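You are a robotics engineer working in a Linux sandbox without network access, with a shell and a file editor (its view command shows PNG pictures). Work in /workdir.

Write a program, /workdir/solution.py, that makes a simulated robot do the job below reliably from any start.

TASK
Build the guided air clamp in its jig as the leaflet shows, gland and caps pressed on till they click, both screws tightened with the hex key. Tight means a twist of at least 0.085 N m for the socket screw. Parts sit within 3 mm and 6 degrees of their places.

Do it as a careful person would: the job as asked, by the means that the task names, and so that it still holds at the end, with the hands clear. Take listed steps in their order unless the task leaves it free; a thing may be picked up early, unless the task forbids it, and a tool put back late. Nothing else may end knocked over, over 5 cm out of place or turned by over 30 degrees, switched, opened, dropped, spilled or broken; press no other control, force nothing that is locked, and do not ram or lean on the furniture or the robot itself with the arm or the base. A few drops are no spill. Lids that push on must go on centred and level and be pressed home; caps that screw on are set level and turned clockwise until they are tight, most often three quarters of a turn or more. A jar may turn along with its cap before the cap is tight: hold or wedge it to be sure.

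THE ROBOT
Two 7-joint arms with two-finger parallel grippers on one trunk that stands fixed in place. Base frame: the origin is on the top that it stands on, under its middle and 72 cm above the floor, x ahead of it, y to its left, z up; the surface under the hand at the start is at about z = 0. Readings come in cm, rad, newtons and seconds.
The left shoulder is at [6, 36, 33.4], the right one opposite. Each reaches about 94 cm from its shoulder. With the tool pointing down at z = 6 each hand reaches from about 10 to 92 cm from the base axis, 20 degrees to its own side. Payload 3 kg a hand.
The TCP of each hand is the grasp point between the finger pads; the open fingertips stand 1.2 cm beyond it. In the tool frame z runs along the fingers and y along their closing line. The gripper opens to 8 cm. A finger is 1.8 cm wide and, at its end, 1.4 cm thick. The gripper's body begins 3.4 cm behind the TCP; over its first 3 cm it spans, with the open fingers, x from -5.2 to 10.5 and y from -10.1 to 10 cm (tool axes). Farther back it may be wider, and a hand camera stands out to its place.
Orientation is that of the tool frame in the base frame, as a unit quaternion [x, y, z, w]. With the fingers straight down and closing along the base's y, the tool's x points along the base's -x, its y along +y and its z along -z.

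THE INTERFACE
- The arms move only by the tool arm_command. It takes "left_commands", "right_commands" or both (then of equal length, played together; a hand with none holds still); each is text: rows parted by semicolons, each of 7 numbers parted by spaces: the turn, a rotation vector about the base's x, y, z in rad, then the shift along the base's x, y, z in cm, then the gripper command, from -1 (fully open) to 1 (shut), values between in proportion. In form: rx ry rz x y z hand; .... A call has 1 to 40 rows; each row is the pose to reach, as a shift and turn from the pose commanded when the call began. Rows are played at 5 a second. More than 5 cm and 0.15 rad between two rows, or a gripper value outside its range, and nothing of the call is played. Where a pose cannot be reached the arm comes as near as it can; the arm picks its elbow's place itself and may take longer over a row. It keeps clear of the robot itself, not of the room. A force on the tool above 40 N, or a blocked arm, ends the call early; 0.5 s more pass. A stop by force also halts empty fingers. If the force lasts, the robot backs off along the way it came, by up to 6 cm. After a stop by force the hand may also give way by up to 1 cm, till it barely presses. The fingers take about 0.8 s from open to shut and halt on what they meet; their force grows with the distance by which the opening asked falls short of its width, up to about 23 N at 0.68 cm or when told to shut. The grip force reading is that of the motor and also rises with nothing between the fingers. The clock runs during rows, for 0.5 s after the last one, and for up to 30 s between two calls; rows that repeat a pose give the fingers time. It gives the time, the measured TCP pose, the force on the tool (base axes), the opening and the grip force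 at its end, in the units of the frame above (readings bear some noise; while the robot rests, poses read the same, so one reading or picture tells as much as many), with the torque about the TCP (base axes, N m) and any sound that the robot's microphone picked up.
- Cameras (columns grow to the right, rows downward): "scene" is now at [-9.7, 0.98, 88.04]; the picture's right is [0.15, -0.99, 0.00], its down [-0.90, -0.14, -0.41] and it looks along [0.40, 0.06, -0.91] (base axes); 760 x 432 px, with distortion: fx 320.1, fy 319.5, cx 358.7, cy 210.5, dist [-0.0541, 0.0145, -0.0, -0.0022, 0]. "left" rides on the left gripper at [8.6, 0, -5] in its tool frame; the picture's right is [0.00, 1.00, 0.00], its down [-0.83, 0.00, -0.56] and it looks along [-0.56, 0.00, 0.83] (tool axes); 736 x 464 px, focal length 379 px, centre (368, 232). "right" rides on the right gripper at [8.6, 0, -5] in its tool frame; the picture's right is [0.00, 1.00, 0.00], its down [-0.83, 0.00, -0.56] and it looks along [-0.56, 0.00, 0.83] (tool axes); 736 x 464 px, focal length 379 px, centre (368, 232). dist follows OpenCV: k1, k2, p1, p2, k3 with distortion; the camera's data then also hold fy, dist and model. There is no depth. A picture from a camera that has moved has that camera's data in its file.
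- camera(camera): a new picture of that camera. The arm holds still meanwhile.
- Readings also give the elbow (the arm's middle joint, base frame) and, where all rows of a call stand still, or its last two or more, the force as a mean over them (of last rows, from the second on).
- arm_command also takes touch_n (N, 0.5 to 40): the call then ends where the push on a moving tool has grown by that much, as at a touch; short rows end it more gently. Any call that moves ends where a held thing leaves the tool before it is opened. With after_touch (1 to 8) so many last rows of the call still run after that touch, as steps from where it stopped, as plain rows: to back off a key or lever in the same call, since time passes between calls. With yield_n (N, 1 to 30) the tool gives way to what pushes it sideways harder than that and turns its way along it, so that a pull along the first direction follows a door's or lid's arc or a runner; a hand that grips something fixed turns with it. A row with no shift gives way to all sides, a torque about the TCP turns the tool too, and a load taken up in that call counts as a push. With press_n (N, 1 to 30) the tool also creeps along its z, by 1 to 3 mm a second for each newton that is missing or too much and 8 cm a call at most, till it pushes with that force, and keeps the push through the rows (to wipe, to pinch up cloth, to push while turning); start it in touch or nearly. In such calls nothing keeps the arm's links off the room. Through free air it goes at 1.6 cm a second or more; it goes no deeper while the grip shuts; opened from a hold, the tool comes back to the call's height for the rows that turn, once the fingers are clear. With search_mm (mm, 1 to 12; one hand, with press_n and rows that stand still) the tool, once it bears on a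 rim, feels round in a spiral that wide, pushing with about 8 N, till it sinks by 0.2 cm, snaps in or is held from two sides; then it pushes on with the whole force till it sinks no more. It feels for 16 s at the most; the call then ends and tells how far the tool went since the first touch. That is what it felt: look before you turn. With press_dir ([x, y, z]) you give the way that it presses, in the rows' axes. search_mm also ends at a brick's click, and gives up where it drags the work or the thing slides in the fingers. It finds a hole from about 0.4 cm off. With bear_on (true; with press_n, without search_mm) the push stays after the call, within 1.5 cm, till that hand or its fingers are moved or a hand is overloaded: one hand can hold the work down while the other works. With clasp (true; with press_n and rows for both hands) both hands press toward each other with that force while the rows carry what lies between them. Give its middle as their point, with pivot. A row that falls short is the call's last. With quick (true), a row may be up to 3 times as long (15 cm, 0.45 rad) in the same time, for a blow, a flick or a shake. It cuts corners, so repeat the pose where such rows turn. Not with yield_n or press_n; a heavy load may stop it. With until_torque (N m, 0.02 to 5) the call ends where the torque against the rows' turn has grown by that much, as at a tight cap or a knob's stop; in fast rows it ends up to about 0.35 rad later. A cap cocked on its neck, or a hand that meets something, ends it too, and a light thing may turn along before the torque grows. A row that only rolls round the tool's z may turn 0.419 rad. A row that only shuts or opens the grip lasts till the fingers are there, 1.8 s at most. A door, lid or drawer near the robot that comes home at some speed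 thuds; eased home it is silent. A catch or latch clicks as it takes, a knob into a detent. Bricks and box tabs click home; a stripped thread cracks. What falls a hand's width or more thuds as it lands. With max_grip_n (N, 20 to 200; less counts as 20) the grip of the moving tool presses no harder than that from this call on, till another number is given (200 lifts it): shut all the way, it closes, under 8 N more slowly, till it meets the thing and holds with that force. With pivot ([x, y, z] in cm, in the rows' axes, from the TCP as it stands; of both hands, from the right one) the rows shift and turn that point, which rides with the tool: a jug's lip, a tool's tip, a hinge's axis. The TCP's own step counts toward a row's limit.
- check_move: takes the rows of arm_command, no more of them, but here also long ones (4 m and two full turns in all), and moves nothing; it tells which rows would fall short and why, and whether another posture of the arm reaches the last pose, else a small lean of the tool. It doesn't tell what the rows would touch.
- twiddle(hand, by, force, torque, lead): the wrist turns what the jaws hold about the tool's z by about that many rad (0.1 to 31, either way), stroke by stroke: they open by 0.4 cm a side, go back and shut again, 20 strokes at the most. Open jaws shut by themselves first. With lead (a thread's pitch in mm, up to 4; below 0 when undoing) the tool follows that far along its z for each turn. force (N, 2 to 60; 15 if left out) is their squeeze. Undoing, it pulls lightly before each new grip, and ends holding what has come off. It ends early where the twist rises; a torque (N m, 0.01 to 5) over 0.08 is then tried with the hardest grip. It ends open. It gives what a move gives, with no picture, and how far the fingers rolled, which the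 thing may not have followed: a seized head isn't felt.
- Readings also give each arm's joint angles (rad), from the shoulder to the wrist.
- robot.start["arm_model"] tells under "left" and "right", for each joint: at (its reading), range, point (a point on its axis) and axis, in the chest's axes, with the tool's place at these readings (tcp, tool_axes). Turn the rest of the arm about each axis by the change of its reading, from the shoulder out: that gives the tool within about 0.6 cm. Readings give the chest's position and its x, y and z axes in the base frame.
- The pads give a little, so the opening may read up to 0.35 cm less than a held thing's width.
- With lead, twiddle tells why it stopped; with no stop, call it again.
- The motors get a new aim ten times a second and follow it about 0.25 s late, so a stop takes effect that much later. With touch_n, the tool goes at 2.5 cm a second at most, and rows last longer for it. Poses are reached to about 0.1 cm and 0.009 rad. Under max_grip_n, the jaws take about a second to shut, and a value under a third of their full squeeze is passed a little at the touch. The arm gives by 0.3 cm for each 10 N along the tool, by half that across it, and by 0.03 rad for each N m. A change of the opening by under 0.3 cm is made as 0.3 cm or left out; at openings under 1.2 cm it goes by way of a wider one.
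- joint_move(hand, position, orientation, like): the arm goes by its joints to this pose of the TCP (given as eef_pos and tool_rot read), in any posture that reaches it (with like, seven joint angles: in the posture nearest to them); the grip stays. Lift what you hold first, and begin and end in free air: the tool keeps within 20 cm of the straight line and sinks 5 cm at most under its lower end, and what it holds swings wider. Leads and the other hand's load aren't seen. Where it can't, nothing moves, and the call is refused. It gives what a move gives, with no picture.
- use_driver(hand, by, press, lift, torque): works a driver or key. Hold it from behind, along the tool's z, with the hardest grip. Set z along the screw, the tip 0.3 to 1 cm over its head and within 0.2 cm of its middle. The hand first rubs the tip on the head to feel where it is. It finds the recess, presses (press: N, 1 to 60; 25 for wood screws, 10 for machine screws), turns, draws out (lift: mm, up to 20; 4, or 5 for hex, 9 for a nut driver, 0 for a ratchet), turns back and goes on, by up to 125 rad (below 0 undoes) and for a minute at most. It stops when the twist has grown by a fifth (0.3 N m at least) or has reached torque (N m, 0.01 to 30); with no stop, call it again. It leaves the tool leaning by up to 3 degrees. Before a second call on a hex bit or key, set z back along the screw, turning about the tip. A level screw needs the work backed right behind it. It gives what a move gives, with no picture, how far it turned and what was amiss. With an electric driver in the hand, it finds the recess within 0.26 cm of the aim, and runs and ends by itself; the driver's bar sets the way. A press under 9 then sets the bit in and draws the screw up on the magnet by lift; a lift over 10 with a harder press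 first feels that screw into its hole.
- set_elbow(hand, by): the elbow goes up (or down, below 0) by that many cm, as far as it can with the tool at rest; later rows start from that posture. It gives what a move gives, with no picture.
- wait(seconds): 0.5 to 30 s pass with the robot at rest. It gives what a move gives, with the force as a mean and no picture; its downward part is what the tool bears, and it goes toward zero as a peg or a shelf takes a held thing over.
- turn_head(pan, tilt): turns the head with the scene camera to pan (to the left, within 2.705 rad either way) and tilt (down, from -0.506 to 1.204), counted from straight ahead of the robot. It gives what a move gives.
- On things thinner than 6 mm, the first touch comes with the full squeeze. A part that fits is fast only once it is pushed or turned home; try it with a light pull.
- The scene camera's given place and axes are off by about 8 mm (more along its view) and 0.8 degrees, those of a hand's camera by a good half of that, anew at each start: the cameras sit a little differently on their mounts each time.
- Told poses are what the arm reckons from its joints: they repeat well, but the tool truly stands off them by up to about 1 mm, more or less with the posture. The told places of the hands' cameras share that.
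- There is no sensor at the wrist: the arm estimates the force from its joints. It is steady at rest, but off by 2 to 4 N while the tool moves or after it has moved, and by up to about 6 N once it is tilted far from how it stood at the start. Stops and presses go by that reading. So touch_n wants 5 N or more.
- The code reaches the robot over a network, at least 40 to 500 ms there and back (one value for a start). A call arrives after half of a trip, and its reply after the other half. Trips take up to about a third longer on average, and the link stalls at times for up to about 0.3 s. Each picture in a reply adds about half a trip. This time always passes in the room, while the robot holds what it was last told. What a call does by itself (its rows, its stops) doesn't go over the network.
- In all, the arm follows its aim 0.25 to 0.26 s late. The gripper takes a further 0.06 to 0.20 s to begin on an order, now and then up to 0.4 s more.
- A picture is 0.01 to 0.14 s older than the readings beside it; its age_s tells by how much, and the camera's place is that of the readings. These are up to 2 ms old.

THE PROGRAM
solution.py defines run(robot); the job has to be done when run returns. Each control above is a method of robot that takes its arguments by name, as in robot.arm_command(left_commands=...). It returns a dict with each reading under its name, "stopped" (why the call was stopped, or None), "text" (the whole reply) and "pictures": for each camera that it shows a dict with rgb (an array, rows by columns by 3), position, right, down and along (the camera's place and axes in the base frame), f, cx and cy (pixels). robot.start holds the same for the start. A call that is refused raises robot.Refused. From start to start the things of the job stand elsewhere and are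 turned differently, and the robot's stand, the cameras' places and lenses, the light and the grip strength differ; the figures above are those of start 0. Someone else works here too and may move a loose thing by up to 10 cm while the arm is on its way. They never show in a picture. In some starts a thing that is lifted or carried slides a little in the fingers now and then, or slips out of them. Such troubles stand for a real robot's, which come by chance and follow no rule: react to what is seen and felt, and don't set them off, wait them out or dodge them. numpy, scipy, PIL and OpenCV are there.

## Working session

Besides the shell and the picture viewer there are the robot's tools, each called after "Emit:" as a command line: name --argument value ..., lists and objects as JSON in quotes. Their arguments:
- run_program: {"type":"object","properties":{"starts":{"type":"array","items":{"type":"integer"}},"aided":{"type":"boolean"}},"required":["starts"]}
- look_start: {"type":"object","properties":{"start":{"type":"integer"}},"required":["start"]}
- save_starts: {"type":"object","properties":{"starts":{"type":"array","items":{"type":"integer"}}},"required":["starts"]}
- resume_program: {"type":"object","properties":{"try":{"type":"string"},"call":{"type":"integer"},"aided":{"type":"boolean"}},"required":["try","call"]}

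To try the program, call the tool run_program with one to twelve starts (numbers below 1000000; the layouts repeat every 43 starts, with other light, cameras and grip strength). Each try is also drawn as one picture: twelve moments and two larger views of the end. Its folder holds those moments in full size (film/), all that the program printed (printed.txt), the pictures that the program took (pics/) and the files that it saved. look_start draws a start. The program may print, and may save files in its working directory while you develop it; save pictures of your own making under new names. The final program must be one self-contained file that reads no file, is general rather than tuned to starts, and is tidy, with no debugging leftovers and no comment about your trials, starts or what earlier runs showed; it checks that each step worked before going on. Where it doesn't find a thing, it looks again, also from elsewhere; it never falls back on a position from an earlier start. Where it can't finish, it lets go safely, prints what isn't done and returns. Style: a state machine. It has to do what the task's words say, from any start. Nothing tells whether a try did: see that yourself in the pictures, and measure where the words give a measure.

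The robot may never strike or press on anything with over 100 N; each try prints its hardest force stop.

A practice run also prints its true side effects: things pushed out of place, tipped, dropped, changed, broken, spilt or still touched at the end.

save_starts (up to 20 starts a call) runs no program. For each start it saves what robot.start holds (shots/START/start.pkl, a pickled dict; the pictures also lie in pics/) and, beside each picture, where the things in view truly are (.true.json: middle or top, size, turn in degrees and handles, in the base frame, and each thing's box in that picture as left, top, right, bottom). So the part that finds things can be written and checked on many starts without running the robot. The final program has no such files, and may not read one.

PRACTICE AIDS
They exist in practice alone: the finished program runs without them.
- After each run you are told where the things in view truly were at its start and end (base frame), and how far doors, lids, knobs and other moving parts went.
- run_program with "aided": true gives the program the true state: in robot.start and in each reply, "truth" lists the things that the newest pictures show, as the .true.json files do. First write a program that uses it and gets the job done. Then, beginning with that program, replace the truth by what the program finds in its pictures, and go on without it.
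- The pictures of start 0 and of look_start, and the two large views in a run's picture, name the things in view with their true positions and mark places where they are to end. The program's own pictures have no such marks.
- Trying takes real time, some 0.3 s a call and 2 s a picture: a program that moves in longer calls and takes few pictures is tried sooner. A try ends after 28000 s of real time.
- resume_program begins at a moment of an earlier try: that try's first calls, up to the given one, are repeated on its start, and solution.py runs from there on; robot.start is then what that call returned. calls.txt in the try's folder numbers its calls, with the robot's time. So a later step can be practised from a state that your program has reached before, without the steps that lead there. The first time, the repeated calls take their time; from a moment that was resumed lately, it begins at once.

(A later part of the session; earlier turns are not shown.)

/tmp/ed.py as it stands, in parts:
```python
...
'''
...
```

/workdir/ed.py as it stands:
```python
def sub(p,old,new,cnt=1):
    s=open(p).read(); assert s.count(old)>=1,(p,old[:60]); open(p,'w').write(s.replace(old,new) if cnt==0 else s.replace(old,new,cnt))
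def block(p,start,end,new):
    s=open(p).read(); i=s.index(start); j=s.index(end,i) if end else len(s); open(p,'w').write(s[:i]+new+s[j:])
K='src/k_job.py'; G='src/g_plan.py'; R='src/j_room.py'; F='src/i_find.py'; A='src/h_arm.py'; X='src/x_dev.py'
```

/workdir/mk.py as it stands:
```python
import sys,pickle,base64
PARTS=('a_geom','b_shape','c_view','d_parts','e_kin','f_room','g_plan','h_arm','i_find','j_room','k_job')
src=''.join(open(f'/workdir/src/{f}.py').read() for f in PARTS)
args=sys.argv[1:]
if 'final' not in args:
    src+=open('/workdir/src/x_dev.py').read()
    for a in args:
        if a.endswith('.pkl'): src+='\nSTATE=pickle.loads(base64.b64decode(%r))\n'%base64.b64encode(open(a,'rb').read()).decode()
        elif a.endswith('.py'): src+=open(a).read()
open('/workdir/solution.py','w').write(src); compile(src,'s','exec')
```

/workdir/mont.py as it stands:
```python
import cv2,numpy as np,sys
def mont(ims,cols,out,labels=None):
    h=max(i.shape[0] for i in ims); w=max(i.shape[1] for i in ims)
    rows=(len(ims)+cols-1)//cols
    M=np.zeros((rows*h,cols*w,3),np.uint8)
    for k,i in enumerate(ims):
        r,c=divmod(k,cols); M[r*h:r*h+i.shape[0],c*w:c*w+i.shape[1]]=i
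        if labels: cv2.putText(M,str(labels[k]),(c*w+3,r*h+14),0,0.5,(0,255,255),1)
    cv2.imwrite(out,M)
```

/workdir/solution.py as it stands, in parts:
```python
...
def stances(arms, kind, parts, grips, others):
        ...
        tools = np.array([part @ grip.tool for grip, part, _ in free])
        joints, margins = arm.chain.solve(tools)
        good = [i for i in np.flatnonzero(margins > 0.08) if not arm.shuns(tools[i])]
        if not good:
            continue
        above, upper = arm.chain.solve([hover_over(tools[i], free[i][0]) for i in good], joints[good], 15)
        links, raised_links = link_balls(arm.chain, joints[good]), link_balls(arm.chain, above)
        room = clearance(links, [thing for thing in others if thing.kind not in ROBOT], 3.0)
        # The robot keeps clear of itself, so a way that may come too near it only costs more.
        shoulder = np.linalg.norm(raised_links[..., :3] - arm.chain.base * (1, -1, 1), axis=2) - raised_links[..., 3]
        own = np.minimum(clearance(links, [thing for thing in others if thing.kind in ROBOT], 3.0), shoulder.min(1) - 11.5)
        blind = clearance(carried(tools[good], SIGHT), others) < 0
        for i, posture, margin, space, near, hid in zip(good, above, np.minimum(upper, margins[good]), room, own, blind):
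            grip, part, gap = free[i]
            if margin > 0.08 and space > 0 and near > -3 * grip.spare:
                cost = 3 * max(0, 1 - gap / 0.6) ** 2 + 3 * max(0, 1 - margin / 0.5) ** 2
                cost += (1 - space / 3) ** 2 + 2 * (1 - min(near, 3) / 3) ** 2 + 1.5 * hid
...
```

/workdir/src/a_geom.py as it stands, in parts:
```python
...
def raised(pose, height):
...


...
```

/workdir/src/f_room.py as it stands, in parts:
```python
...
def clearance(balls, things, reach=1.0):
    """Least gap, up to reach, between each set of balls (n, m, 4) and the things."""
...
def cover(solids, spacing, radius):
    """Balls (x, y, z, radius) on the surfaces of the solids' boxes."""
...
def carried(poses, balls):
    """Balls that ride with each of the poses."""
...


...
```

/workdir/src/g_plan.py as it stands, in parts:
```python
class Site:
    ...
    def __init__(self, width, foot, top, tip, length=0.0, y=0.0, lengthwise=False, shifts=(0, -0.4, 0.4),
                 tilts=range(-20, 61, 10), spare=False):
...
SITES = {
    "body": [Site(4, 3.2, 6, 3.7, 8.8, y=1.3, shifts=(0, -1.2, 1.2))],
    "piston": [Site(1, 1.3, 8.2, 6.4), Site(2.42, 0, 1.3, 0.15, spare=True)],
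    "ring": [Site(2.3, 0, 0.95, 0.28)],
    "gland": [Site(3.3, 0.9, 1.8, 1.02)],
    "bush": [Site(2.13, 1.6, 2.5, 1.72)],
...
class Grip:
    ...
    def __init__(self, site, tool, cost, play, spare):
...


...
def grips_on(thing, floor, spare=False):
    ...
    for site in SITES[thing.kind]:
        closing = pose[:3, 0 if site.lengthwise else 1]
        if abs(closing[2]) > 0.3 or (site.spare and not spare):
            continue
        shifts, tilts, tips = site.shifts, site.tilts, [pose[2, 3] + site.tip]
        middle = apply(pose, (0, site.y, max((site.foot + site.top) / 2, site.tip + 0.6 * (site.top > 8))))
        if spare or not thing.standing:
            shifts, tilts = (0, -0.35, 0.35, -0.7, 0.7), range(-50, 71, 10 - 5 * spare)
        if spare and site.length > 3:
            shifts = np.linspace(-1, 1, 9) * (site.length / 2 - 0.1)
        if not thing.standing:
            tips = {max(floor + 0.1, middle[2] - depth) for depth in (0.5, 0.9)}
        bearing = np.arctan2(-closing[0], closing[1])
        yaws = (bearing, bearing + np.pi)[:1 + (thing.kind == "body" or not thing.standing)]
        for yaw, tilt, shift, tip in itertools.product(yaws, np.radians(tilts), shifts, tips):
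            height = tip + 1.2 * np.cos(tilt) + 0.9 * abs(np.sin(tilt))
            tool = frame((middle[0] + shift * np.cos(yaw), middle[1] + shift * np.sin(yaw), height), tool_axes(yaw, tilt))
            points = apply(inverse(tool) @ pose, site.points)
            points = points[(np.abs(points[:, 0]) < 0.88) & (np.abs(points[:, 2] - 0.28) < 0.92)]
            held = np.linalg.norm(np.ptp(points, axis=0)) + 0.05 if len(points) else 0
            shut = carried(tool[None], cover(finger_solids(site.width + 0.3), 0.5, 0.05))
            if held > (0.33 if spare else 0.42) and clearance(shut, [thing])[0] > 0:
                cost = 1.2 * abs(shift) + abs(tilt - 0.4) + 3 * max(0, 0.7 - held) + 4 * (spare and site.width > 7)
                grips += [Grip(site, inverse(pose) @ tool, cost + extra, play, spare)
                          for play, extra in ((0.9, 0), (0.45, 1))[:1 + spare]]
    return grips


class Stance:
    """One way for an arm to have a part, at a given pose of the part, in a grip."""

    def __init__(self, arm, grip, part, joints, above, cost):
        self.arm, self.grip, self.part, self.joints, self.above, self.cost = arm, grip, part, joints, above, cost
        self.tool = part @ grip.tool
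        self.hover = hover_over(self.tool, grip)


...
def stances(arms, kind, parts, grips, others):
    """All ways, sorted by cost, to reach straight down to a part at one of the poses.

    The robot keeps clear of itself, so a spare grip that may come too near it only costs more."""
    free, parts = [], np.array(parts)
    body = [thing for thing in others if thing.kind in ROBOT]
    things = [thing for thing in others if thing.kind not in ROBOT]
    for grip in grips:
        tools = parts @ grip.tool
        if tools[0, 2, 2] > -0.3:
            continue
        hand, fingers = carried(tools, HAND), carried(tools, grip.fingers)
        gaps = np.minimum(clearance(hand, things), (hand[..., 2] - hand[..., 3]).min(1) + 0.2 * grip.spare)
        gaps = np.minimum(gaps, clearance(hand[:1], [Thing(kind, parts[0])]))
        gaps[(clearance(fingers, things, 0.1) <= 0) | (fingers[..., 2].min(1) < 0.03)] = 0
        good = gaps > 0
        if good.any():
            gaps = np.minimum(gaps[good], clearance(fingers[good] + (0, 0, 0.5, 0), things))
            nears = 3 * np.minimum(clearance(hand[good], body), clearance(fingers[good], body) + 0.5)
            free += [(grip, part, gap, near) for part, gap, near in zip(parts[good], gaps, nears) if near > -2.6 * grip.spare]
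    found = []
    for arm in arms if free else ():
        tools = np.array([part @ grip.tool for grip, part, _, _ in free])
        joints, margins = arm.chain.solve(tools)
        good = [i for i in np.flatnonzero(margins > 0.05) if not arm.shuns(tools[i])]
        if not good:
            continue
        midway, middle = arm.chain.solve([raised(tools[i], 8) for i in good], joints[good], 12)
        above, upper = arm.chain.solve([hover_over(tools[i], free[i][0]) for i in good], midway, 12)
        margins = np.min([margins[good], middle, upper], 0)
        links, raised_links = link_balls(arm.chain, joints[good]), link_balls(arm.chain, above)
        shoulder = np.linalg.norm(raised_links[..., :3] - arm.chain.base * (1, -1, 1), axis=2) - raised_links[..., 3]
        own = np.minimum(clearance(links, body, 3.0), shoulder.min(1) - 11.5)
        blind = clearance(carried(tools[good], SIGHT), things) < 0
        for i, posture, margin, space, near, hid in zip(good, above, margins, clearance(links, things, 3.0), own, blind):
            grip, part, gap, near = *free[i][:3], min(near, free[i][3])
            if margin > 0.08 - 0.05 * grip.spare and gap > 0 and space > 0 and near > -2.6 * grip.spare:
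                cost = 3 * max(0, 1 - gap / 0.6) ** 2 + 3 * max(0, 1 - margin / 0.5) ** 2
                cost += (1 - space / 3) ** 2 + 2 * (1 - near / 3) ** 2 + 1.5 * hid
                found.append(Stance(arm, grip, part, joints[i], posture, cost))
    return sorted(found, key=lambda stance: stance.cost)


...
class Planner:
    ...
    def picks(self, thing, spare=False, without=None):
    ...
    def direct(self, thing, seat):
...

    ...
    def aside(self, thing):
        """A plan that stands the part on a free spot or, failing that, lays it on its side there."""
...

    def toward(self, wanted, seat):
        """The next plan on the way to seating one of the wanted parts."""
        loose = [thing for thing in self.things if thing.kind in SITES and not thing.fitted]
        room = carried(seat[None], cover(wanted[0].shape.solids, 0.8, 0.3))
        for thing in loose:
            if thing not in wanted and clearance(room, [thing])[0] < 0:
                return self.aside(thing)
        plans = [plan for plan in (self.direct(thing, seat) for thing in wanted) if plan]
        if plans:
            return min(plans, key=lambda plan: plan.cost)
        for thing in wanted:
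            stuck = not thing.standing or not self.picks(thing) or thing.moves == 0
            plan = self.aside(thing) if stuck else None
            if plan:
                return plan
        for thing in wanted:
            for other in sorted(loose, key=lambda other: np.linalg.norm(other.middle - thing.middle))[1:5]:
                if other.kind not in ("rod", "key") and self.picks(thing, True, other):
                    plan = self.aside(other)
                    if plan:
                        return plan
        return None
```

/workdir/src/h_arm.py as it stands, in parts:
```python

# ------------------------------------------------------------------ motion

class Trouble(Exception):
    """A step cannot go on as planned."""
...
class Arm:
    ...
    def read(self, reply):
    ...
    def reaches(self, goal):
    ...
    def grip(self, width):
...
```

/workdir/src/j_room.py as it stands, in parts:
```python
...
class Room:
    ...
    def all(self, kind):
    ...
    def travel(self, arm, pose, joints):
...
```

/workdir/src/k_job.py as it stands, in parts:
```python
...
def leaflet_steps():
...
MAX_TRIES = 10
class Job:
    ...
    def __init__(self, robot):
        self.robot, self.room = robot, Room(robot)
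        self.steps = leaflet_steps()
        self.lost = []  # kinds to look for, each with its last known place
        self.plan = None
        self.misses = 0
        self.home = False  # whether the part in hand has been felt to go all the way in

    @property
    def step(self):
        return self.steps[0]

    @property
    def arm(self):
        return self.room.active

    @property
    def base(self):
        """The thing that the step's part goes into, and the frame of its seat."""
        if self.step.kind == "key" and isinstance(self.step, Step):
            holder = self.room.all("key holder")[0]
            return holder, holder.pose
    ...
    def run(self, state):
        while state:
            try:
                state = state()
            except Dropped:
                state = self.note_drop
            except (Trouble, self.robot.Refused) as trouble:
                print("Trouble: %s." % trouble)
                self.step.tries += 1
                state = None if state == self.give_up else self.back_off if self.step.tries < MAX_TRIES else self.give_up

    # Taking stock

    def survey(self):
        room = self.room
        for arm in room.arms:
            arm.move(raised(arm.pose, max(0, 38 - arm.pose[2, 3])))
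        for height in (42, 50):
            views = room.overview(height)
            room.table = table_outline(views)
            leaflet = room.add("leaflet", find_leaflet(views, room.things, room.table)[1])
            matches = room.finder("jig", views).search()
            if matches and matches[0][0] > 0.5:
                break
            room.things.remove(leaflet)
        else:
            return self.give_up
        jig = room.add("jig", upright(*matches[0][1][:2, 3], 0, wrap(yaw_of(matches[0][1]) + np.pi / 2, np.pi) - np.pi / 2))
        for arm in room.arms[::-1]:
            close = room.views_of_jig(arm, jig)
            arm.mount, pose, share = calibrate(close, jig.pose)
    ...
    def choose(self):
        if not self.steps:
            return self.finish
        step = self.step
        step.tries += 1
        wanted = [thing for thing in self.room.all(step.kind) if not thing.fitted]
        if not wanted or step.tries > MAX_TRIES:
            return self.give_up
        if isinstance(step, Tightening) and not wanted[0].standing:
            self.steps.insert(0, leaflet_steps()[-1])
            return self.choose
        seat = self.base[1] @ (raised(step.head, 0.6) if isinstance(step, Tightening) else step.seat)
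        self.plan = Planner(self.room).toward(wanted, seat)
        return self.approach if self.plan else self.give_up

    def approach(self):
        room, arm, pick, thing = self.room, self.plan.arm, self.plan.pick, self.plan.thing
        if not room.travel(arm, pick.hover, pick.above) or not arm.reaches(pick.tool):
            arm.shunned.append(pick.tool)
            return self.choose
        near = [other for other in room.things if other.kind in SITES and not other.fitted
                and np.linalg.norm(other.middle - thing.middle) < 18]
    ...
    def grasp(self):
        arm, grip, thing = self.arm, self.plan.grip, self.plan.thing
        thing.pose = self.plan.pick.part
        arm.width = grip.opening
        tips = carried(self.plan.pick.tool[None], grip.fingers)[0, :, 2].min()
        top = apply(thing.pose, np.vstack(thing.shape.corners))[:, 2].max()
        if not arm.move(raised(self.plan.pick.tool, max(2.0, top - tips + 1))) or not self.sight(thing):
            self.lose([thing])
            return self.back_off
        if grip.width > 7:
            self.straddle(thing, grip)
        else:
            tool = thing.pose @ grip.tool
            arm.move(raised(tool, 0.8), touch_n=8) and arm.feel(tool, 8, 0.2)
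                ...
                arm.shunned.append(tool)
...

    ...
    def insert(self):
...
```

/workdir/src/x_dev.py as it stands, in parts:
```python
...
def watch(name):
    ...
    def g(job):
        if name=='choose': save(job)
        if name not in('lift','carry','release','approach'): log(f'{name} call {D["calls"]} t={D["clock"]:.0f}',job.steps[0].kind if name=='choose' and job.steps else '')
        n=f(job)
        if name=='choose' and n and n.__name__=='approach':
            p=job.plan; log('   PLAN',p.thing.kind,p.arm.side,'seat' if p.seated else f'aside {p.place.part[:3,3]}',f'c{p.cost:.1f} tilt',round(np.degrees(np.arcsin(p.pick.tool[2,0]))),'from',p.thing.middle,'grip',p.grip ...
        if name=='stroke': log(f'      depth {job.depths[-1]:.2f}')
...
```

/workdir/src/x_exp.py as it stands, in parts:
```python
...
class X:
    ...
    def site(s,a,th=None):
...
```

```bash
cd /workdir && cat planall.py summ.py vw.py; ls; ls runs | tail -20
```

```text
import sys
exec(open('plantest.py').read().split("if __name__")[0])
TAB=np.array([(-9,-64,0),(74,-64,0),(74,64,0),(-9,64,0.)])
def full(s):
    T,B=world(s); x,y=B[:2,3]
    if not any(t.kind=='leaflet' for t in T): T.append(Thing('leaflet',upright(x+32,y-5,0,-np.pi/2)))
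    if not any(t.kind=='key' for t in T): T.append(Thing('key',upright(x+10.3,y-27,.4,-np.pi/2)))
    return T,B
class Fake:
    others=Room.others
    def __init__(s,T): s.arms,s.things,s.table=arms,T,TAB
if __name__=='__main__':
 for s in map(int,sys.argv[1:]):
  T,B=full(s); P=Planner(Fake(T)); out=[]; t0=time.time()
  for kind,*p in SEATS:
    for k in range(4):
      W=[t for t in T if t.kind==kind and not t.fitted]
      if not W: out.append(kind+'?'); break
      pl=P.toward(W,B@upright(*p))
      if pl is None: out.append(kind+' NONE'); T.remove(W[0]); break
      th=pl.thing; th.moves+=1
      if pl.seated:
        if pl.cost>5: out.append(f'{kind} c{pl.cost:.1f}')
        th.pose=pl.place.part if kind!='ring' else raised(pl.place.part,-4); th.fitted=True; break
      out.append(f'{kind}:{th.kind}>({pl.place.part[0,3]:.0f},{pl.place.part[1,3]:.0f})c{pl.cost:.1f}t{np.degrees(np.arcsin(pl.pick.tool[2,0])):.0f}'); th.pose=pl.place.part
  print(s,round(time.time()-t0),*out,flush=True)
import sys,glob,re
for pat in sys.argv[1:]:
  for d in sorted(glob.glob(f'/workdir/runs/{pat}*')):
    try: L=[re.sub(r' +',' ',l.strip()) for l in open(d+'/log.txt')]
    except FileNotFoundError: continue
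    out=[]; cur=''; call=''; dep=[]; best={}
    def flush():
        for (w,v),(s,t) in best.items():
            nums=[float(x) for x in re.findall(r'-?\d+\.\d*',t)[:6]]
            big=w=='inspect' and (max(map(abs,nums[:3]))>.25 or abs(nums[4])>3.5) or w=='measure_work' and max(map(abs,nums[:3]))>.3
            if s<{'sight':.55,'inspect':.55,'measure_work':.55,'calibrate':.8}.get(w,0) or big: out.append(f'{cur} {w} {v} {t}')
        best.clear()
    for l in L:
        m=re.match(r'(sight|inspect|measure_work|calibrate) (v\d+) (.*) (\d\.\d\d)/(\d+)$',l)
        if m:
            k=(m[1],m[2]); s=float(m[4])-(.13 if k in best and m[1]=='inspect' else 0)
            if k not in best or s>best[k][0]: best[k]=(s,f'{m[3]} {m[4]}/{m[5]}'+(' alt' if k in best else ''))
            continue
        flush()
        m=re.match(r'choose call (\d+) t=(\d+) ?(\w*)',l)
        if m: cur=f'c{m[1]} {m[3]}:'; continue
        if l.startswith('depth'): dep.append(l[6:]); continue
        if l.startswith(('roll -0.04',)): dep.append('T'+l.split()[-1]); continue
        if dep and not l.startswith(('[','roll','stroke')): out.append(f'{cur} depths '+' '.join(dep)); dep=[]
        if l.startswith('PRINT The clamp is built'): out.append('DONE'); continue
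        if l.startswith(('PRINT','SEEK','END','Traceback','File','press_with','put_back','give_up')) or 'Error' in l or l.startswith('STOCK') and '[]' not in l: out.append(f'{cur} {l[:170]}')
        elif l.startswith(('REFUSED','CHECK')): out.append(f'{cur} {l[:90]}')
        elif l.startswith('PLAN') and 'aside' in l: out.append(f'{cur} {l[:90]}')
        elif l.startswith('height') and abs(float(l[7:]))>(.62 if 'gland' in cur or 'cap' in cur else .3): out.append(f'{cur} {l}')
        elif l.startswith('SEAT') and ('None' in l or abs(float(l.split()[2]))>.25): out.append(f'{cur} {l}')
        elif 'search' in l[:40] and l.startswith('['): out.append(f'{cur} search '+re.search(r'err \[.*?\]',l)[0])
        elif l.startswith('[') and 'stopped' in l and 'touch_' not in l and 'until_' not in l and 'left the' not in l: out.append(f'{cur} {l[:150]}')
    print('==',d.split('/')[-1]); last=None
    for o in out:
        h,_,r=o.partition(': ')
        print('  ',(h+': '+r) if h!=last or not r else '    '+r); last=h
# python vw.py RUN ids [crop|auto] [scale] [lab]
import sys
exec(open('meas.py').read())
PAL=np.array([(0,0,0),(70,90,110),(255,255,255),(150,220,220),(255,60,0),(0,200,0),(0,0,255),(0,140,255),(200,0,200),(0,255,255)],np.uint8)
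def getv(run,i):
    f=glob.glob(f'runs/{run}*/v{int(i):03d}.pkl')[0]; d=pickle.load(open(f,'rb')); T=d['told']
    pic=dict(rgb=cv2.imdecode(d['jpg'],1)[:,:,::-1],f=d['f'],cx=d['c'][0]+.5,cy=d['c'][1]+.5,position=T[:3,3],right=T[:3,0],down=T[:3,1],along=T[:3,2])
    v=View(pic,d['mount'],d['w'],d['side']); v.d=d; v.fits=[]; v.n=int(i)
    v.things=[]
    for k,p,ft in d['things']: t=Thing(k,p); t.fitted=ft; v.things.append(t)
    try:
        h=open(f[:-3]+'fit','rb')
        while 1: v.fits.append(pickle.load(h))
    except (EOFError,FileNotFoundError): pass
    return v
def show(v,items,crop=(0,0,736,464),sc=.6,lab=False):
    base=PAL[unexplained(v,v.things,v.d['table']) if lab==2 else colours(v)] if lab else np.ascontiguousarray(v.rgb[:,:,::-1]).astype(np.uint8)
    im=cv2.resize(base[crop[1]:crop[3],crop[0]:crop[2]],None,fx=sc,fy=sc,interpolation=cv2.INTER_AREA if sc<1 else cv2.INTER_CUBIC)
    for (k,pose,scr),col in zip(items,[(255,0,255),(0,255,0),(255,255,0)]*5):
        v.screens=scr; px,n,shown=trace(v,SHAPES[k],pose)
        for p in px[shown]: cv2.circle(im,tuple(np.round((p-crop[:2]+.5)*sc-.5).astype(int)),1 if sc>1 else 0,col,-1)
    return im
if __name__=='__main__':
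    run=sys.argv[1]; crop=eval(sys.argv[3]) if len(sys.argv)>3 else (0,0,736,464); sc=float(sys.argv[4]) if len(sys.argv)>4 else .6
    ims=[];L=[]
    for i in sys.argv[2].split(','):
        lab={'l':1,'u':2}.get(i[-1],0); v=getv(run,i.strip('lu')); best={}
        for k,p,s,scr in v.fits:
            if k not in best or s>best[k][0]: best[k]=(s,(k,p,scr))
        ims.append(show(v,[b[1] for b in best.values()],crop,sc,lab)); L.append(i)
    mont(ims,min(len(ims),max(1,int(1500//ims[0].shape[1]))),'v/a.png',L)
cal10.pkl
cal2.pkl
e1.py
e2.py
e3.py
e4.py
e5.py
e6.py
e7.py
e8.py
e9.py
ed.py
findtest.py
km.py
layouts.py
lib0.py
meas.py
mk.py
mock.py
mont.py
pa0.txt
pa1.txt
pics
planall.py
plantest.py
runs
shots
solution.py
src
start0
state3.pkl
states.pkl
stocktest.py
summ.py
t.py
t1.py
t2.py
t3.py
t4.py
top.py
v
vw.py
028_start9
029_start9
030_start9
031_start9
032_start5
032_start8
033_start5
033_start8
034_start5
035_start5
036_start5
037_start0
037_start1
037_start2
037_start3
037_start4
037_start6
037_start7
037_start8
038_start17
```

```bash
cd /workdir && cat > /tmp/p.py <<'EOF'
exec(open('ed.py').read())
sub(G,'''        if spare and site.length > 3:
''','''            tips.append(tips[0] + 0.25)
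        if spare and site.length > 3:
''')
sub(G,'''                cost = 1.2 * abs(shift) + abs(tilt - 0.4) + 3 * max(0, 0.7 - held) + 4 * (spare and site.width > 7)
''','''                cost = 1.2 * abs(shift) + abs(tilt - 0.4) + 3 * max(0, 0.7 - held) + 2 * (tip - min(tips))
                cost += 4 * (spare and site.width > 7)
''')
sub(G,'''    def __init__(self, arm, grip, part, joints, above, cost):
        self.arm, self.grip, self.part, self.joints, self.above, self.cost = arm, grip, part, joints, above, cost
''','''    def __init__(self, arm, grip, part, above, cost, cramped):
        self.arm, self.grip, self.part, self.above, self.cost, self.cramped = arm, grip, part, above, cost, cramped
''')
sub(G,"so a spare grip that may come too near it only costs more","so a way that may come too near it only costs more")
sub(G,"if near > -2.6 * grip.spare]","if near > -3]")
sub(G,"np.flatnonzero(margins > 0.05)","np.flatnonzero(margins > 0.03)")
sub(G,"if margin > 0.08 - 0.05 * grip.spare and gap > 0 and space > 0 and near > -2.6 * grip.spare:","if margin >= 0 and gap > 0 and space > 0 and near > -3:")
sub(G,'''                found.append(Stance(arm, grip, part, joints[i], posture, cost))
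''','''                cramped = margin < 0.08 or near < 0
                found.append(Stance(arm, grip, part, posture, cost + 4 * cramped, cramped))
''')
block(G,"    def toward(self, wanted, seat):","\n\n# ------------------------------------------------------------------ motion" if False else None,'''    def toward(self, wanted, seat):
        """The next plan on the way to seating one of the wanted parts."""
        loose = [thing for thing in self.things if thing.kind in SITES and not thing.fitted]
        room = carried(seat[None], cover(wanted[0].shape.solids, 0.8, 0.3))
        for thing in loose:
            if thing not in wanted and clearance(room, [thing])[0] < 0:
                return self.aside(thing)
        plans = [plan for plan in (self.direct(thing, seat) for thing in wanted) if plan]
        best = min(plans, key=lambda plan: plan.cost, default=None)
        if best and not (best.pick.cramped or best.place.cramped):
            return best
        for thing in wanted:
            if thing.moves < (1 if best else 4) and (thing.kind != "key" or not best):
                plan = self.aside(thing)
                if plan and (not best or plan.cost < best.cost - 3):
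                    return plan
        for thing in () if best else wanted:
            for other in sorted(loose, key=lambda other: np.linalg.norm(other.middle - thing.middle))[1:5]:
                if other.kind not in ("rod", "key") and other.moves < 2 and self.picks(thing, True, other):
                    plan = self.aside(other)
                    if plan:
                        return plan
        return best
''')
sub(K,'''        step = self.step
        step.tries += 1
        wanted = [thing for thing in self.room.all(step.kind) if not thing.fitted]
        if not wanted or step.tries > MAX_TRIES:
            return self.give_up
        if isinstance(step, Tightening) and not wanted[0].standing:
            self.steps.insert(0, leaflet_steps()[-1])
            return self.choose
        seat = self.base[1] @ (raised(step.head, 0.6) if isinstance(step, Tightening) else step.seat)
        self.plan = Planner(self.room).toward(wanted, seat)
        return self.approach if self.plan else self.give_up

    def approach(self):
        room, arm, pick, thing = self.room, self.plan.arm, self.plan.pick, self.plan.thing
        if not room.travel(arm, pick.hover, pick.above) or not arm.reaches(pick.tool):
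            arm.shunned.append(pick.tool)
            return self.choose
''','''        self.step.tries += 1
        if not self.wanted or self.step.tries > MAX_TRIES:
            return self.give_up
        if isinstance(self.step, Tightening) and not self.wanted[0].standing:
            self.steps.insert(0, leaflet_steps()[-1])
        return self.plan_move

    def plan_move(self):
        step = self.step
        seat = self.base[1] @ (raised(step.head, 0.6) if isinstance(step, Tightening) else step.seat)
        self.plan = Planner(self.room).toward(self.wanted, seat)
        return self.approach if self.plan else self.give_up

    def approach(self):
        """Goes over the part; a cramped place for it is first tried with the empty hand."""
        room, arm, thing = self.room, self.plan.arm, self.plan.thing
        arm.width = self.plan.grip.opening
        for stance in [self.plan.place] * bool(self.plan.place.cramped) + [self.plan.pick]:
            if not room.travel(arm, stance.hover, stance.above) or not arm.reaches(stance.tool):
                arm.shunned.append(stance.tool)
                return self.plan_move
''')
sub(K,'''    @property
    def base(self):''','''    @property
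    def wanted(self):
        return [thing for thing in self.room.all(self.step.kind) if not thing.fitted]

    @property
    def base(self):''')
sub(K,'''        thing.pose = self.plan.pick.part
        arm.width = grip.opening
''','''        thing.pose = self.plan.pick.part
''')
sub(X,"if name=='choose' and n and n.__name__=='approach':","if name=='plan_move' and n and n.__name__=='approach':")
sub(X,"('lift','carry','release','approach')","('lift','carry','release','approach','plan_move')")
sub(X,"f'c{p.cost:.1f} tilt'","f'c{p.cost:.1f}'+'!'*int(p.pick.cramped)+'?'*int(p.place.cramped)+' tilt'")
EOF
python /tmp/p.py && python mk.py && cat plantest.py | head -40; grep -n "\.joints" src/g_plan.py src/k_job.py | head
```

```text
exec(open('meas.py').read())
cal=pickle.load(open('cal10.pkl','rb'))
NAMES={'cylinder body':'body','piston':'piston','bumper ring':'ring','rod gland':'gland','guide bush':'bush','guide rod':'rod','push plate':'plate','lock cap':'cap','seal plate':'seal','port block':'block','socket screw':'screw','tee handle hex key':'key','leaflet':'leaflet'}
class R: start=pickle.load(open('shots/0/start.pkl','rb'))
arms=[Arm(R,s) for s in SIDES]
SEATS=[('body',0,0,0),('piston',0,1.3,.8),('ring',0,1.3,6.1),('gland',0,1.3,5.1),('bush',3,1.3,4.4),('bush',-3,1.3,4.4),('rod',3,1.3,.8),('rod',-3,1.3,.8),('plate',0,1.3,9),('cap',0,1.3,10.2),('cap',3,1.3,10.2),('cap',-3,1.3,10.2),('seal',0,-2,2.1),('block',0,-2,2.8),('screw',3,-2,3.3),('screw',-3,-2,3.3)]
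def truth2(s):
    T={(t['name'],tuple(t['centre'])):t for t in truth(s)}
    for f in glob.glob(f'runs/010_start{s}/snap*.pkl'):
        for t in pickle.load(open(f,'rb'))['truth']:
            if not any(k[0]==t['name'] and np.linalg.norm(np.subtract(k[1],t['centre']))<1 for k in T): T[(t['name'],tuple(t['centre']))]=t
    return list(T.values())
def world(s):
    J=jig_of(s); x,y=J[:2,3]
    T=[Thing(NAMES[t['name']],upright(*t['centre'][:2],t['foot_top_z'][0],np.radians(t['yaw']))) for t in truth2(s) if t['name'] in NAMES and abs(t['centre'][1])<80]
    T+=[Thing('jig',J),Thing('mast',np.eye(4)),Thing('arm base',upright(6,36)),Thing('arm base',upright(6,-36))]
    T+=[Thing(k,upright(x+a,y+b,0,-np.pi/2)) for k,a,b in (('rod rack',10,22.5),('bush rack',11.2,8),('screw rack',10,-13),('key holder',10,-27))]
    return T,J@upright(0,-.3,.8)
def desc(st):
    t=st.tool; return f"yaw {np.degrees(np.arctan2(-t[0,1],t[1,1])):4.0f} c {st.cost:.2f}"
if __name__=='__main__':
  T,B=world(0)
  T+=[Thing('screw',upright(33.3,12.7)),Thing('screw',upright(36.6,8.2))]
  for kind,*p in SEATS:
    t0=time.time()
    th=next(t for t in T if t.kind==kind and not t.fitted); others=[t for t in T if t is not th]
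    goal=B@upright(*p); G=grips_on(th)
    pk=stances(arms,th,th.pose,G,others); pl=stances(arms,th,goal,G,others)
    b=best_pair(pk,pl)
    print(kind,len(G),len(pk),len(pl),round(time.time()-t0,1),end=' ')
    if b: print(b[1].arm.side,round(b[0],2),'tilt',round(np.degrees(np.arcsin(b[1].tool[2,0]))),b[1].grip.tool[:3,3],desc(b[1]),'|',desc(b[2]))
    else: print()
    th.pose=goal if kind!='ring' else raised(goal,-4); th.fitted=True
```

```bash
cd /workdir && head -5 meas.py; export OMP_NUM_THREADS=1; (python planall.py $(seq 0 2 42) > pa0.txt 2>&1 &) ; timeout 570 python planall.py $(seq 1 2 42) > pa1.txt 2>&1; sleep 5; cat pa0.txt pa1.txt | sort -n
```

```text
import pickle,glob,json,time
import numpy as np
np.set_printoptions(precision=3,suppress=True,linewidth=170)
for f in ('a_geom','b_shape','c_view','d_parts','e_kin','f_room','g_plan','h_arm','i_find','j_room','k_job'): exec(open(f'src/{f}.py').read())
from mont import mont
0 17 body c5.5 ring:ring>(24,14)c10.9t-15
1 17 seal c5.1 block:block>(20,-8)c1.1t-30 screw? screw?
2 22 body:bush>(22,-6)c0.2t30
3 18 body:body>(32,28)c4.6t25 seal c6.0
4 13 seal c5.4
5 14 screw? screw?
6 15 ring c12.4 seal c5.5 block c5.3 screw? screw?
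7 17 body:body>(38,38)c4.7t60
8 13
9 16 seal c6.3
10 23 body c14.3 cap c6.5 seal:seal>(34,-48)c6.8t45 seal c6.1 screw?
11 15
12 13 seal c5.1 screw? screw?
13 24 seal:seal>(16,-14)c7.2t20 block:block>(16,-14)c2.0t5 screw c8.6
14 17 body:body>(20,10)c3.3t60 screw? screw?
15 17 plate:plate>(20,-12)c3.7t15 screw?
16 22 ring:ring>(28,6)c2.5t10 seal:seal>(18,-12)c0.5t40
17 24 body c5.4 gland:gland>(30,54)c14.6t60 plate:plate>(36,-38)c6.3t50 seal c5.5 block:block>(18,-12)c1.6t40
18 15 seal c8.0
19 14 screw?
20 22 body:bush>(20,8)c0.3t35 seal c5.8
21 21 seal:seal>(30,-6)c0.2t35
22 16 gland:gland>(48,40)c0.4t5 screw? screw?
23 16
24 19 seal:seal>(16,-14)c13.2t45
25 35 body:body>(20,12)c6.3t55 seal:seal>(34,-36)c9.0t15 seal:seal>(18,-12)c0.9t-5 screw:screw>(30,-54)c8.6t15 screw c19.7
26 32 body:bush>(22,-8)c0.2t30 plate:plate>(20,8)c5.1t35 block:block>(20,-12)c0.1t25
27 23 seal:seal>(56,-36)c5.0t35 block:block>(18,-12)c0.5t40 screw? screw?
28 17 ring:ring>(16,14)c3.1t-5 screw? screw?
29 22 seal:seal>(16,-14)c0.2t35
30 18 gland:gland>(56,28)c0.4t5 screw?
31 15 screw?
32 21 plate c9.3 seal:seal>(16,-14)c1.1t30 seal c5.2 screw?
33 19 seal:seal>(24,-6)c0.1t20 screw?
34 25 body:bush>(16,-14)c0.2t30 ring c11.5 plate c12.5 seal? screw? screw?
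35 19 body c5.2 plate c7.5 cap c6.6 cap c9.7 screw c5.6
36 28 body:body>(36,36)c7.3t70 cap:cap>(30,6)c3.1t-20 seal:seal>(20,-4)c1.9t5
37 13 screw? screw?
38 17 body:bush>(22,2)c0.2t30 screw? screw?
39 18 ring:ring>(44,2)c3.1t35 cap c10.7 screw? screw?
40 22 ring:ring>(26,2)c1.0t-5 seal:seal>(22,0)c4.7t45 seal c6.3
41 30 body:bush>(22,10)c0.3t35 body c11.5 ring c6.3 plate:plate>(20,12)c7.6t30 seal c6.7
```

Emit:
run_program --starts '[1,2,3,6,10,17,25,34]' --aided true

```text
start 1: the program ran to its end; ended at 1344 s after 695 calls; force stops 0; side effects: none; picture: runs/039_start1/film.png
truly, at the start (base frame, cm): cylinder body middle [46.3, -2.7, 3.0], turned 21.0 degrees; piston middle [20.0, 19.3, 5.2], turned -90.0 degrees; bumper ring middle [21.8, 3.6, 0.5], turned 123.0 degrees; guide bush middle [31.7, -10.3, 1.3], turned 44.0 degrees; guide rod middle [44.0, 25.5, 5.6], turned -90.0 degrees; guide bush middle [22.5, 24.3, 1.3], turned 51.0 degrees; guide rod middle [44.0, 19.5, 5.6], turned -90.0 degrees; push plate middle [33.2, -22.1, 0.6], turned 154.0 degrees; seal plate middle [22.8, -20.4, 0.4], turned -8.0 degrees; port block middle [12.7, -1.8, 1.5], turned 1.0 degrees; rod gland middle [35.4, 21.0, 0.9], turned -52.0 degrees; lock cap middle [28.4, 19.9, 0.8], turned 30.0 degrees; lock cap middle [52.2, 6.9, 0.8], turned -94.0 degrees; lock cap middle [29.1, -15.5, 0.8], turned 87.0 degrees; tee handle hex key middle [44.0, -27.0, 7.5], turned -90.0 degrees; leaflet middle [65.8, 3.4, 13.3], turned -93.0 degrees
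truly, at the end (base frame, cm): cylinder body middle [33.8, -0.1, 3.8], turned -90.0 degrees; seal plate middle [31.7, -0.1, 3.4], turned -90.0 degrees; socket screw middle [21.7, -1.0, 0.4], turned 59.0 degrees; tee handle hex key middle [44.0, -27.0, 7.5], turned -90.0 degrees
Trouble: the screw does not go in.
Trouble: the screw does not go in.
Not done: fit the screw, tighten a screw, tighten a screw, put the key back.

start 2: the program ran to its end; ended at 1087 s after 585 calls; force stops 0; side effects: none; picture: runs/039_start2/film.png
truly, at the start (base frame, cm): cylinder body middle [29.8, 41.4, 3.0], turned -8.0 degrees; piston middle [29.6, 24.4, 5.2], turned -62.0 degrees; bumper ring middle [32.5, 30.0, 0.5], turned -27.0 degrees; guide bush middle [35.0, -12.9, 1.3], turned -46.0 degrees; guide rod middle [44.0, 25.5, 5.6], turned -90.0 degrees; guide bush middle [31.5, 0.4, 2.1], turned -21.0 degrees; guide rod middle [44.0, 19.5, 5.6], turned -90.0 degrees; push plate middle [21.4, 2.9, 0.6], turned 32.0 degrees; seal plate middle [23.0, -16.0, 0.4], turned -150.0 degrees; port block middle [21.9, -30.4, 1.5], turned 160.0 degrees; rod gland middle [15.5, 12.6, 0.9], turned -36.0 degrees; lock cap middle [32.0, -39.0, 0.8], turned -126.0 degrees; lock cap middle [29.2, 11.5, 0.8], turned -133.0 degrees; lock cap middle [36.7, 14.3, 0.8], turned 118.0 degrees; socket screw middle [32.7, -32.3, 1.9], turned -148.0 degrees; socket screw middle [32.1, -24.2, 1.9], turned 176.0 degrees
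truly, at the end (base frame, cm): cylinder body middle [33.7, 0.0, 3.8], turned -91.0 degrees; guide bush middle [35.1, 3.0, 6.5], turned -23.0 degrees; guide bush middle [35.0, -3.0, 6.5], turned -23.0 degrees; push plate middle [35.0, 0.0, 10.4], turned 89.0 degrees; seal plate middle [31.7, 0.0, 3.3], turned 89.0 degrees; port block middle [31.7, 0.0, 5.2], turned -91.0 degrees; rod gland middle [35.0, 0.0, 6.9], turned -37.0 degrees; lock cap middle [35.1, 2.9, 11.8], turned -172.0 degrees; lock cap middle [35.0, 0.0, 11.8], turned -164.0 degrees; lock cap middle [35.0, -3.0, 11.8], turned 86.0 degrees; tee handle hex key middle [43.9, -27.2, 7.5], turned -91.0 degrees; leaflet middle [61.5, -0.3, 13.3], turned -100.0 degrees
The clamp is built, both screws are tight and the key is back in its holder.

start 3: the program ran to its end; ended at 1237 s after 639 calls; force stops 0; side effects: none; picture: runs/039_start3/film.png
truly, at the start (base frame, cm): cylinder body middle [25.2, 27.3, 3.0], turned 74.0 degrees; piston middle [22.5, 35.6, 5.2], turned -83.0 degrees; bumper ring middle [24.8, 13.1, 0.5], turned 130.0 degrees; guide bush middle [31.4, -2.2, 1.3], turned -174.0 degrees; guide rod middle [44.0, 35.5, 5.6], turned -90.0 degrees; guide bush middle [24.8, -10.8, 1.3], turned -71.0 degrees; guide rod middle [44.0, 29.5, 5.6], turned -90.0 degrees; push plate middle [20.1, -17.6, 0.6], turned -37.0 degrees; seal plate middle [35.7, -16.0, 0.4], turned 89.0 degrees; port block middle [27.7, -30.2, 1.5], turned -85.0 degrees; rod gland middle [37.0, 38.4, 0.9], turned 90.0 degrees; lock cap middle [25.7, 7.2, 0.8], turned -84.0 degrees; lock cap middle [39.7, -24.2, 0.8], turned -76.0 degrees; lock cap middle [48.4, -9.2, 0.8], turned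 -153.0 degrees; socket screw middle [37.1, -2.6, 1.9], turned 169.0 degrees; socket screw middle [24.4, -0.3, 1.9], turned 112.0 degrees
truly, at the end (base frame, cm): cylinder body middle [33.7, 10.0, 3.8], turned -91.0 degrees; piston middle [35.0, 10.0, 6.8], turned -64.0 degrees; guide bush middle [34.9, 7.0, 6.5], turned -158.0 degrees; guide rod middle [35.0, 13.0, 6.8], turned -166.0 degrees; guide bush middle [35.0, 13.0, 6.5], turned -42.0 degrees; guide rod middle [34.9, 7.0, 6.8], turned -120.0 degrees; push plate middle [34.9, 10.0, 10.4], turned -90.0 degrees; seal plate middle [31.7, 10.0, 3.3], turned 90.0 degrees; port block middle [31.7, 10.0, 5.2], turned 89.0 degrees; rod gland middle [35.0, 10.0, 6.9], turned 54.0 degrees; lock cap middle [35.0, 10.0, 11.8], turned -116.0 degrees; lock cap middle [34.9, 7.0, 11.8], turned -17.0 degrees; lock cap middle [35.0, 13.0, 11.8], turned -154.0 degrees; socket screw middle [31.7, 7.0, 4.2], turned 115.0 degrees; tee handle hex key middle [44.1, -17.0, 7.5], turned -90.0 degrees; leaflet middle [62.4, 1.5, 13.3], turned -91.0 degrees
The clamp is built, both screws are tight and the key is back in its holder.

start 6: the program ran to its end; ended at 989 s after 487 calls; force stops 3, the hardest at 47 N; side effects: none; picture: runs/039_start6/film.png
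truly, at the start (base frame, cm): cylinder body middle [15.3, 16.3, 3.0], turned 156.0 degrees; piston middle [31.6, 27.2, 5.2], turned -115.0 degrees; bumper ring middle [18.8, 36.0, 0.5], turned -23.0 degrees; guide bush middle [25.5, 20.4, 1.3], turned -173.0 degrees; guide rod middle [39.0, 30.5, 5.6], turned -90.0 degrees; guide bush middle [32.3, 16.1, 1.3], turned 103.0 degrees; guide rod middle [39.0, 24.5, 5.6], turned -90.0 degrees; push plate middle [29.6, -13.3, 0.6], turned 75.0 degrees; seal plate middle [15.4, 1.9, 0.4], turned -25.0 degrees; port block middle [39.0, -30.3, 1.5], turned -28.0 degrees; rod gland middle [43.5, 3.4, 0.9], turned 140.0 degrees; lock cap middle [16.9, -19.4, 0.8], turned -33.0 degrees; lock cap middle [27.4, -29.0, 0.8], turned -78.0 degrees; lock cap middle [23.7, -6.3, 0.8], turned 157.0 degrees; tee handle hex key middle [39.0, -22.0, 7.5], turned -90.0 degrees; leaflet middle [59.6, 7.1, 13.3], turned -96.0 degrees
truly, at the end (base frame, cm): cylinder body middle [28.6, 5.0, 3.8], turned -90.0 degrees; guide bush middle [29.9, 2.1, 6.5], turned 174.0 degrees; guide rod middle [29.9, 2.1, 6.8], turned -104.0 degrees; push plate middle [29.9, 5.1, 10.4], turned 90.0 degrees; seal plate middle [26.6, 5.1, 3.4], turned 90.0 degrees; port block middle [26.6, 5.1, 5.2], turned 89.0 degrees; rod gland middle [29.9, 5.0, 6.9], turned 147.0 degrees; lock cap middle [29.9, 2.1, 11.8], turned -106.0 degrees; lock cap middle [29.9, 8.0, 11.8], turned -109.0 degrees; lock cap middle [29.9, 5.1, 11.8], turned 153.0 degrees; socket screw middle [40.0, -19.7, 0.8], turned -48.0 degrees; socket screw middle [26.6, 2.0, 4.8], turned 91.0 degrees; tee handle hex key middle [39.0, -22.0, 7.5], turned -50.0 degrees; leaflet middle [65.7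, -5.7, 13.3], turned -134.0 degrees
Trouble: the left arm was stopped on its way.
Trouble: the left arm was stopped on its way.
Not done: fit the screw, tighten a screw, tighten a screw, put the key back.

start 10: the program ran to its end; ended at 1333 s after 692 calls; force stops 1, the hardest at 42 N; side effects: none; picture: runs/039_start10/film.png
truly, at the start (base frame, cm): cylinder body middle [11.2, 18.7, 3.0], turned -151.0 degrees; piston middle [38.7, 19.5, 5.2], turned -84.0 degrees; bumper ring middle [35.9, 0.2, 0.5], turned -144.0 degrees; guide bush middle [25.7, 25.3, 1.3], turned -126.0 degrees; guide rod middle [44.0, 15.5, 5.6], turned -90.0 degrees; guide bush middle [25.8, -1.2, 1.3], turned 68.0 degrees; guide rod middle [44.0, 9.5, 5.6], turned -90.0 degrees; push plate middle [17.9, -14.3, 0.6], turned -151.0 degrees; seal plate middle [27.5, -39.9, 0.4], turned -170.0 degrees; port block middle [32.3, -25.6, 1.5], turned -115.0 degrees; rod gland middle [31.2, 21.7, 0.9], turned 147.0 degrees; lock cap middle [41.7, -15.6, 0.8], turned -157.0 degrees; lock cap middle [20.3, 3.8, 0.8], turned -45.0 degrees; lock cap middle [31.7, -18.1, 0.8], turned -33.0 degrees; socket screw middle [32.0, 3.7, 1.9], turned 169.0 degrees; leaflet middle [56.6, -21.2, 13.3], turned -91.0 degrees
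truly, at the end (base frame, cm): cylinder body middle [33.7, -10.0, 3.8], turned -90.0 degrees; guide bush middle [35.1, -7.1, 6.5], turned -67.0 degrees; guide bush middle [35.1, -13.1, 6.5], turned 112.0 degrees; push plate middle [35.0, -10.0, 10.4], turned 90.0 degrees; seal plate middle [31.7, -10.0, 3.4], turned 90.0 degrees; port block middle [31.7, -10.1, 5.2], turned 90.0 degrees; rod gland middle [35.0, -10.0, 6.9], turned 78.0 degrees; lock cap middle [35.1, -7.1, 11.8], turned -157.0 degrees; lock cap middle [35.1, -10.0, 11.8], turned -47.0 degrees; lock cap middle [35.1, -13.0, 11.8], turned -16.0 degrees; tee handle hex key middle [44.0, -37.0, 7.5], turned -90.0 degrees; leaflet middle [56.4, -16.2, 13.3], turned -90.0 degrees
Trouble: the right arm was stopped on its way.
Trouble: the left arm does not get there with the key.
Trouble: the left arm does not get there with the key.
Trouble: the left arm does not get there with the key.
Trouble: the left arm does not get there with the key.
Not done: tighten a screw, tighten a screw, put the key back.

start 17: the program ran to its end; ended at 1024 s after 582 calls; force stops 0; side effects: tee key is still touched; picture: runs/039_start17/film.png
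truly, at the start (base frame, cm): cylinder body middle [26.5, 42.5, 3.0], turned 120.0 degrees; piston middle [30.6, 22.0, 5.2], turned -91.0 degrees; bumper ring middle [25.9, 16.5, 0.5], turned 105.0 degrees; guide bush middle [42.0, -13.2, 1.3], turned 15.0 degrees; guide rod middle [34.0, 30.5, 5.6], turned -90.0 degrees; guide bush middle [41.1, 12.1, 1.3], turned -1.0 degrees; guide rod middle [34.0, 24.5, 5.6], turned -90.0 degrees; push plate middle [22.1, -31.4, 0.6], turned -48.0 degrees; seal plate middle [18.2, -15.7, 0.4], turned -147.0 degrees; port block middle [8.5, -3.0, 1.5], turned -111.0 degrees; lock cap middle [17.5, 11.0, 0.8], turned 69.0 degrees; lock cap middle [43.1, 4.4, 0.8], turned 116.0 degrees; lock cap middle [10.9, 7.7, 0.8], turned 106.0 degrees; leaflet middle [56.7, 10.1, 13.3], turned -92.0 degrees; tee handle hex key middle [34.0, -22.0, 7.5], turned -90.0 degrees
truly, at the end (base frame, cm): cylinder body middle [23.7, 5.0, 3.8], turned -91.0 degrees; guide bush middle [25.1, 8.0, 6.5], turned 79.0 degrees; guide rod middle [25.1, 8.0, 6.8], turned -31.0 degrees; guide bush middle [25.0, 2.1, 6.5], turned 66.0 degrees; push plate middle [25.0, 5.0, 10.4], turned 90.0 degrees; seal plate middle [21.7, 5.0, 3.3], turned 89.0 degrees; port block middle [21.7, 5.1, 5.2], turned 89.0 degrees; rod gland middle [25.0, 5.0, 6.9], turned -144.0 degrees; lock cap middle [25.1, 8.0, 11.8], turned 157.0 degrees; lock cap middle [25.0, 5.0, 11.8], turned 71.0 degrees; lock cap middle [25.0, 2.1, 11.8], turned 165.0 degrees; socket screw middle [21.7, 2.0, 4.2], turned 165.0 degrees; socket screw middle [21.7, 8.0, 4.8], turned -106.0 degrees; tee handle hex key middle [12.5, 0.6, 1.5], turned -69.0 degrees
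The key slipped out of the fingers.
Not done: put the key back, tighten a screw, put the key back.

start 25: the program ran to its end; ended at 863 s after 455 calls; force stops 1, the hardest at 40 N; side effects: none; picture: runs/039_start25/film.png
truly, at the start (base frame, cm): cylinder body middle [13.6, 0.1, 3.0], turned -87.0 degrees; piston middle [24.2, -0.2, 5.2], turned -67.0 degrees; bumper ring middle [21.1, -11.2, 0.5], turned 52.0 degrees; guide bush middle [10.4, -15.5, 1.3], turned -164.0 degrees; guide rod middle [44.0, 5.5, 5.6], turned -90.0 degrees; guide bush middle [31.1, -7.7, 1.3], turned 118.0 degrees; guide rod middle [44.0, -0.5, 5.6], turned -90.0 degrees; push plate middle [47.4, -59.7, 0.6], turned -119.0 degrees; seal plate middle [51.4, -30.0, 0.4], turned 105.0 degrees; port block middle [24.2, -20.2, 1.5], turned 39.0 degrees; rod gland middle [32.2, 15.8, 0.9], turned -180.0 degrees; lock cap middle [25.3, -26.5, 0.8], turned -106.0 degrees; lock cap middle [49.9, -19.8, 0.8], turned 92.0 degrees; socket screw middle [52.4, -39.8, 1.9], turned 40.0 degrees; tee handle hex key middle [44.0, -47.0, 7.5], turned -90.0 degrees; leaflet middle [67.1, -25.9, 13.3], turned -88.0 degrees
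truly, at the end (base frame, cm): cylinder body middle [33.7, -20.0, 3.8], turned -90.0 degrees; guide rod middle [35.0, -16.9, 6.8], turned -120.0 degrees; guide bush middle [35.1, -22.9, 6.5], turned 124.0 degrees; guide rod middle [35.1, -22.9, 6.8], turned -134.0 degrees; push plate middle [35.0, -20.0, 10.4], turned 90.0 degrees; seal plate middle [52.3, -39.7, 0.7], turned -54.0 degrees; port block middle [24.2, -20.2, 1.5], turned 39.0 degrees; rod gland middle [35.0, -20.0, 6.9], turned 100.0 degrees; lock cap middle [35.1, -22.9, 11.8], turned -135.0 degrees; lock cap middle [35.0, -20.0, 11.8], turned 107.0 degrees; lock cap middle [35.1, -16.9, 11.8], turned 50.0 degrees; socket screw middle [39.5, 1.8, 1.9], turned -92.0 degrees
Not done: fit the seal, fit the block, fit the screw, fit the screw, tighten a screw, tighten a screw, put the key back.

start 34: the program ran to its end; ended at 1191 s after 649 calls; force stops 0; side effects: none; picture: runs/039_start34/film.png
truly, at the start (base frame, cm): cylinder body middle [30.1, 10.8, 3.0], turned 4.0 degrees; piston middle [20.4, 13.9, 5.2], turned -90.0 degrees; bumper ring middle [4.2, 13.4, 0.5], turned 59.0 degrees; guide bush middle [44.4, 2.3, 1.3], turned 42.0 degrees; guide rod middle [39.0, 20.5, 5.6], turned -90.0 degrees; guide bush middle [26.4, -5.7, 2.1], turned 135.0 degrees; guide rod middle [39.0, 14.5, 5.6], turned -90.0 degrees; push plate middle [10.1, -18.1, 0.6], turned -56.0 degrees; port block middle [29.8, -16.6, 1.5], turned 29.0 degrees; rod gland middle [19.7, 3.5, 0.9], turned 132.0 degrees; lock cap middle [21.5, -12.7, 0.8], turned 166.0 degrees; lock cap middle [44.8, -18.0, 0.8], turned -125.0 degrees; lock cap middle [32.6, -26.1, 0.8], turned 47.0 degrees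; tee handle hex key middle [39.0, -32.0, 7.5], turned -90.0 degrees; leaflet middle [59.6, -0.1, 13.3], turned -96.0 degrees
truly, at the end (base frame, cm): cylinder body middle [28.7, -5.0, 3.8], turned -91.0 degrees; push plate middle [30.0, -5.0, 10.4], turned -90.0 degrees; seal plate middle [26.7, -5.0, 3.3], turned -91.0 degrees; port block middle [26.7, -5.0, 5.2], turned -91.0 degrees; rod gland middle [30.0, -5.0, 6.9], turned 143.0 degrees; lock cap middle [30.0, -5.0, 11.8], turned -152.0 degrees; lock cap middle [30.0, -2.0, 11.8], turned -96.0 degrees; lock cap middle [30.0, -8.1, 11.8], turned 104.0 degrees; tee handle hex key middle [39.0, -32.1, 7.5], turned -89.0 degrees; leaflet middle [59.6, -0.1, 13.3], turned -96.0 degrees
The ring slipped out of the fingers.
The clamp is built, both screws are tight and the key is back in its holder.
```

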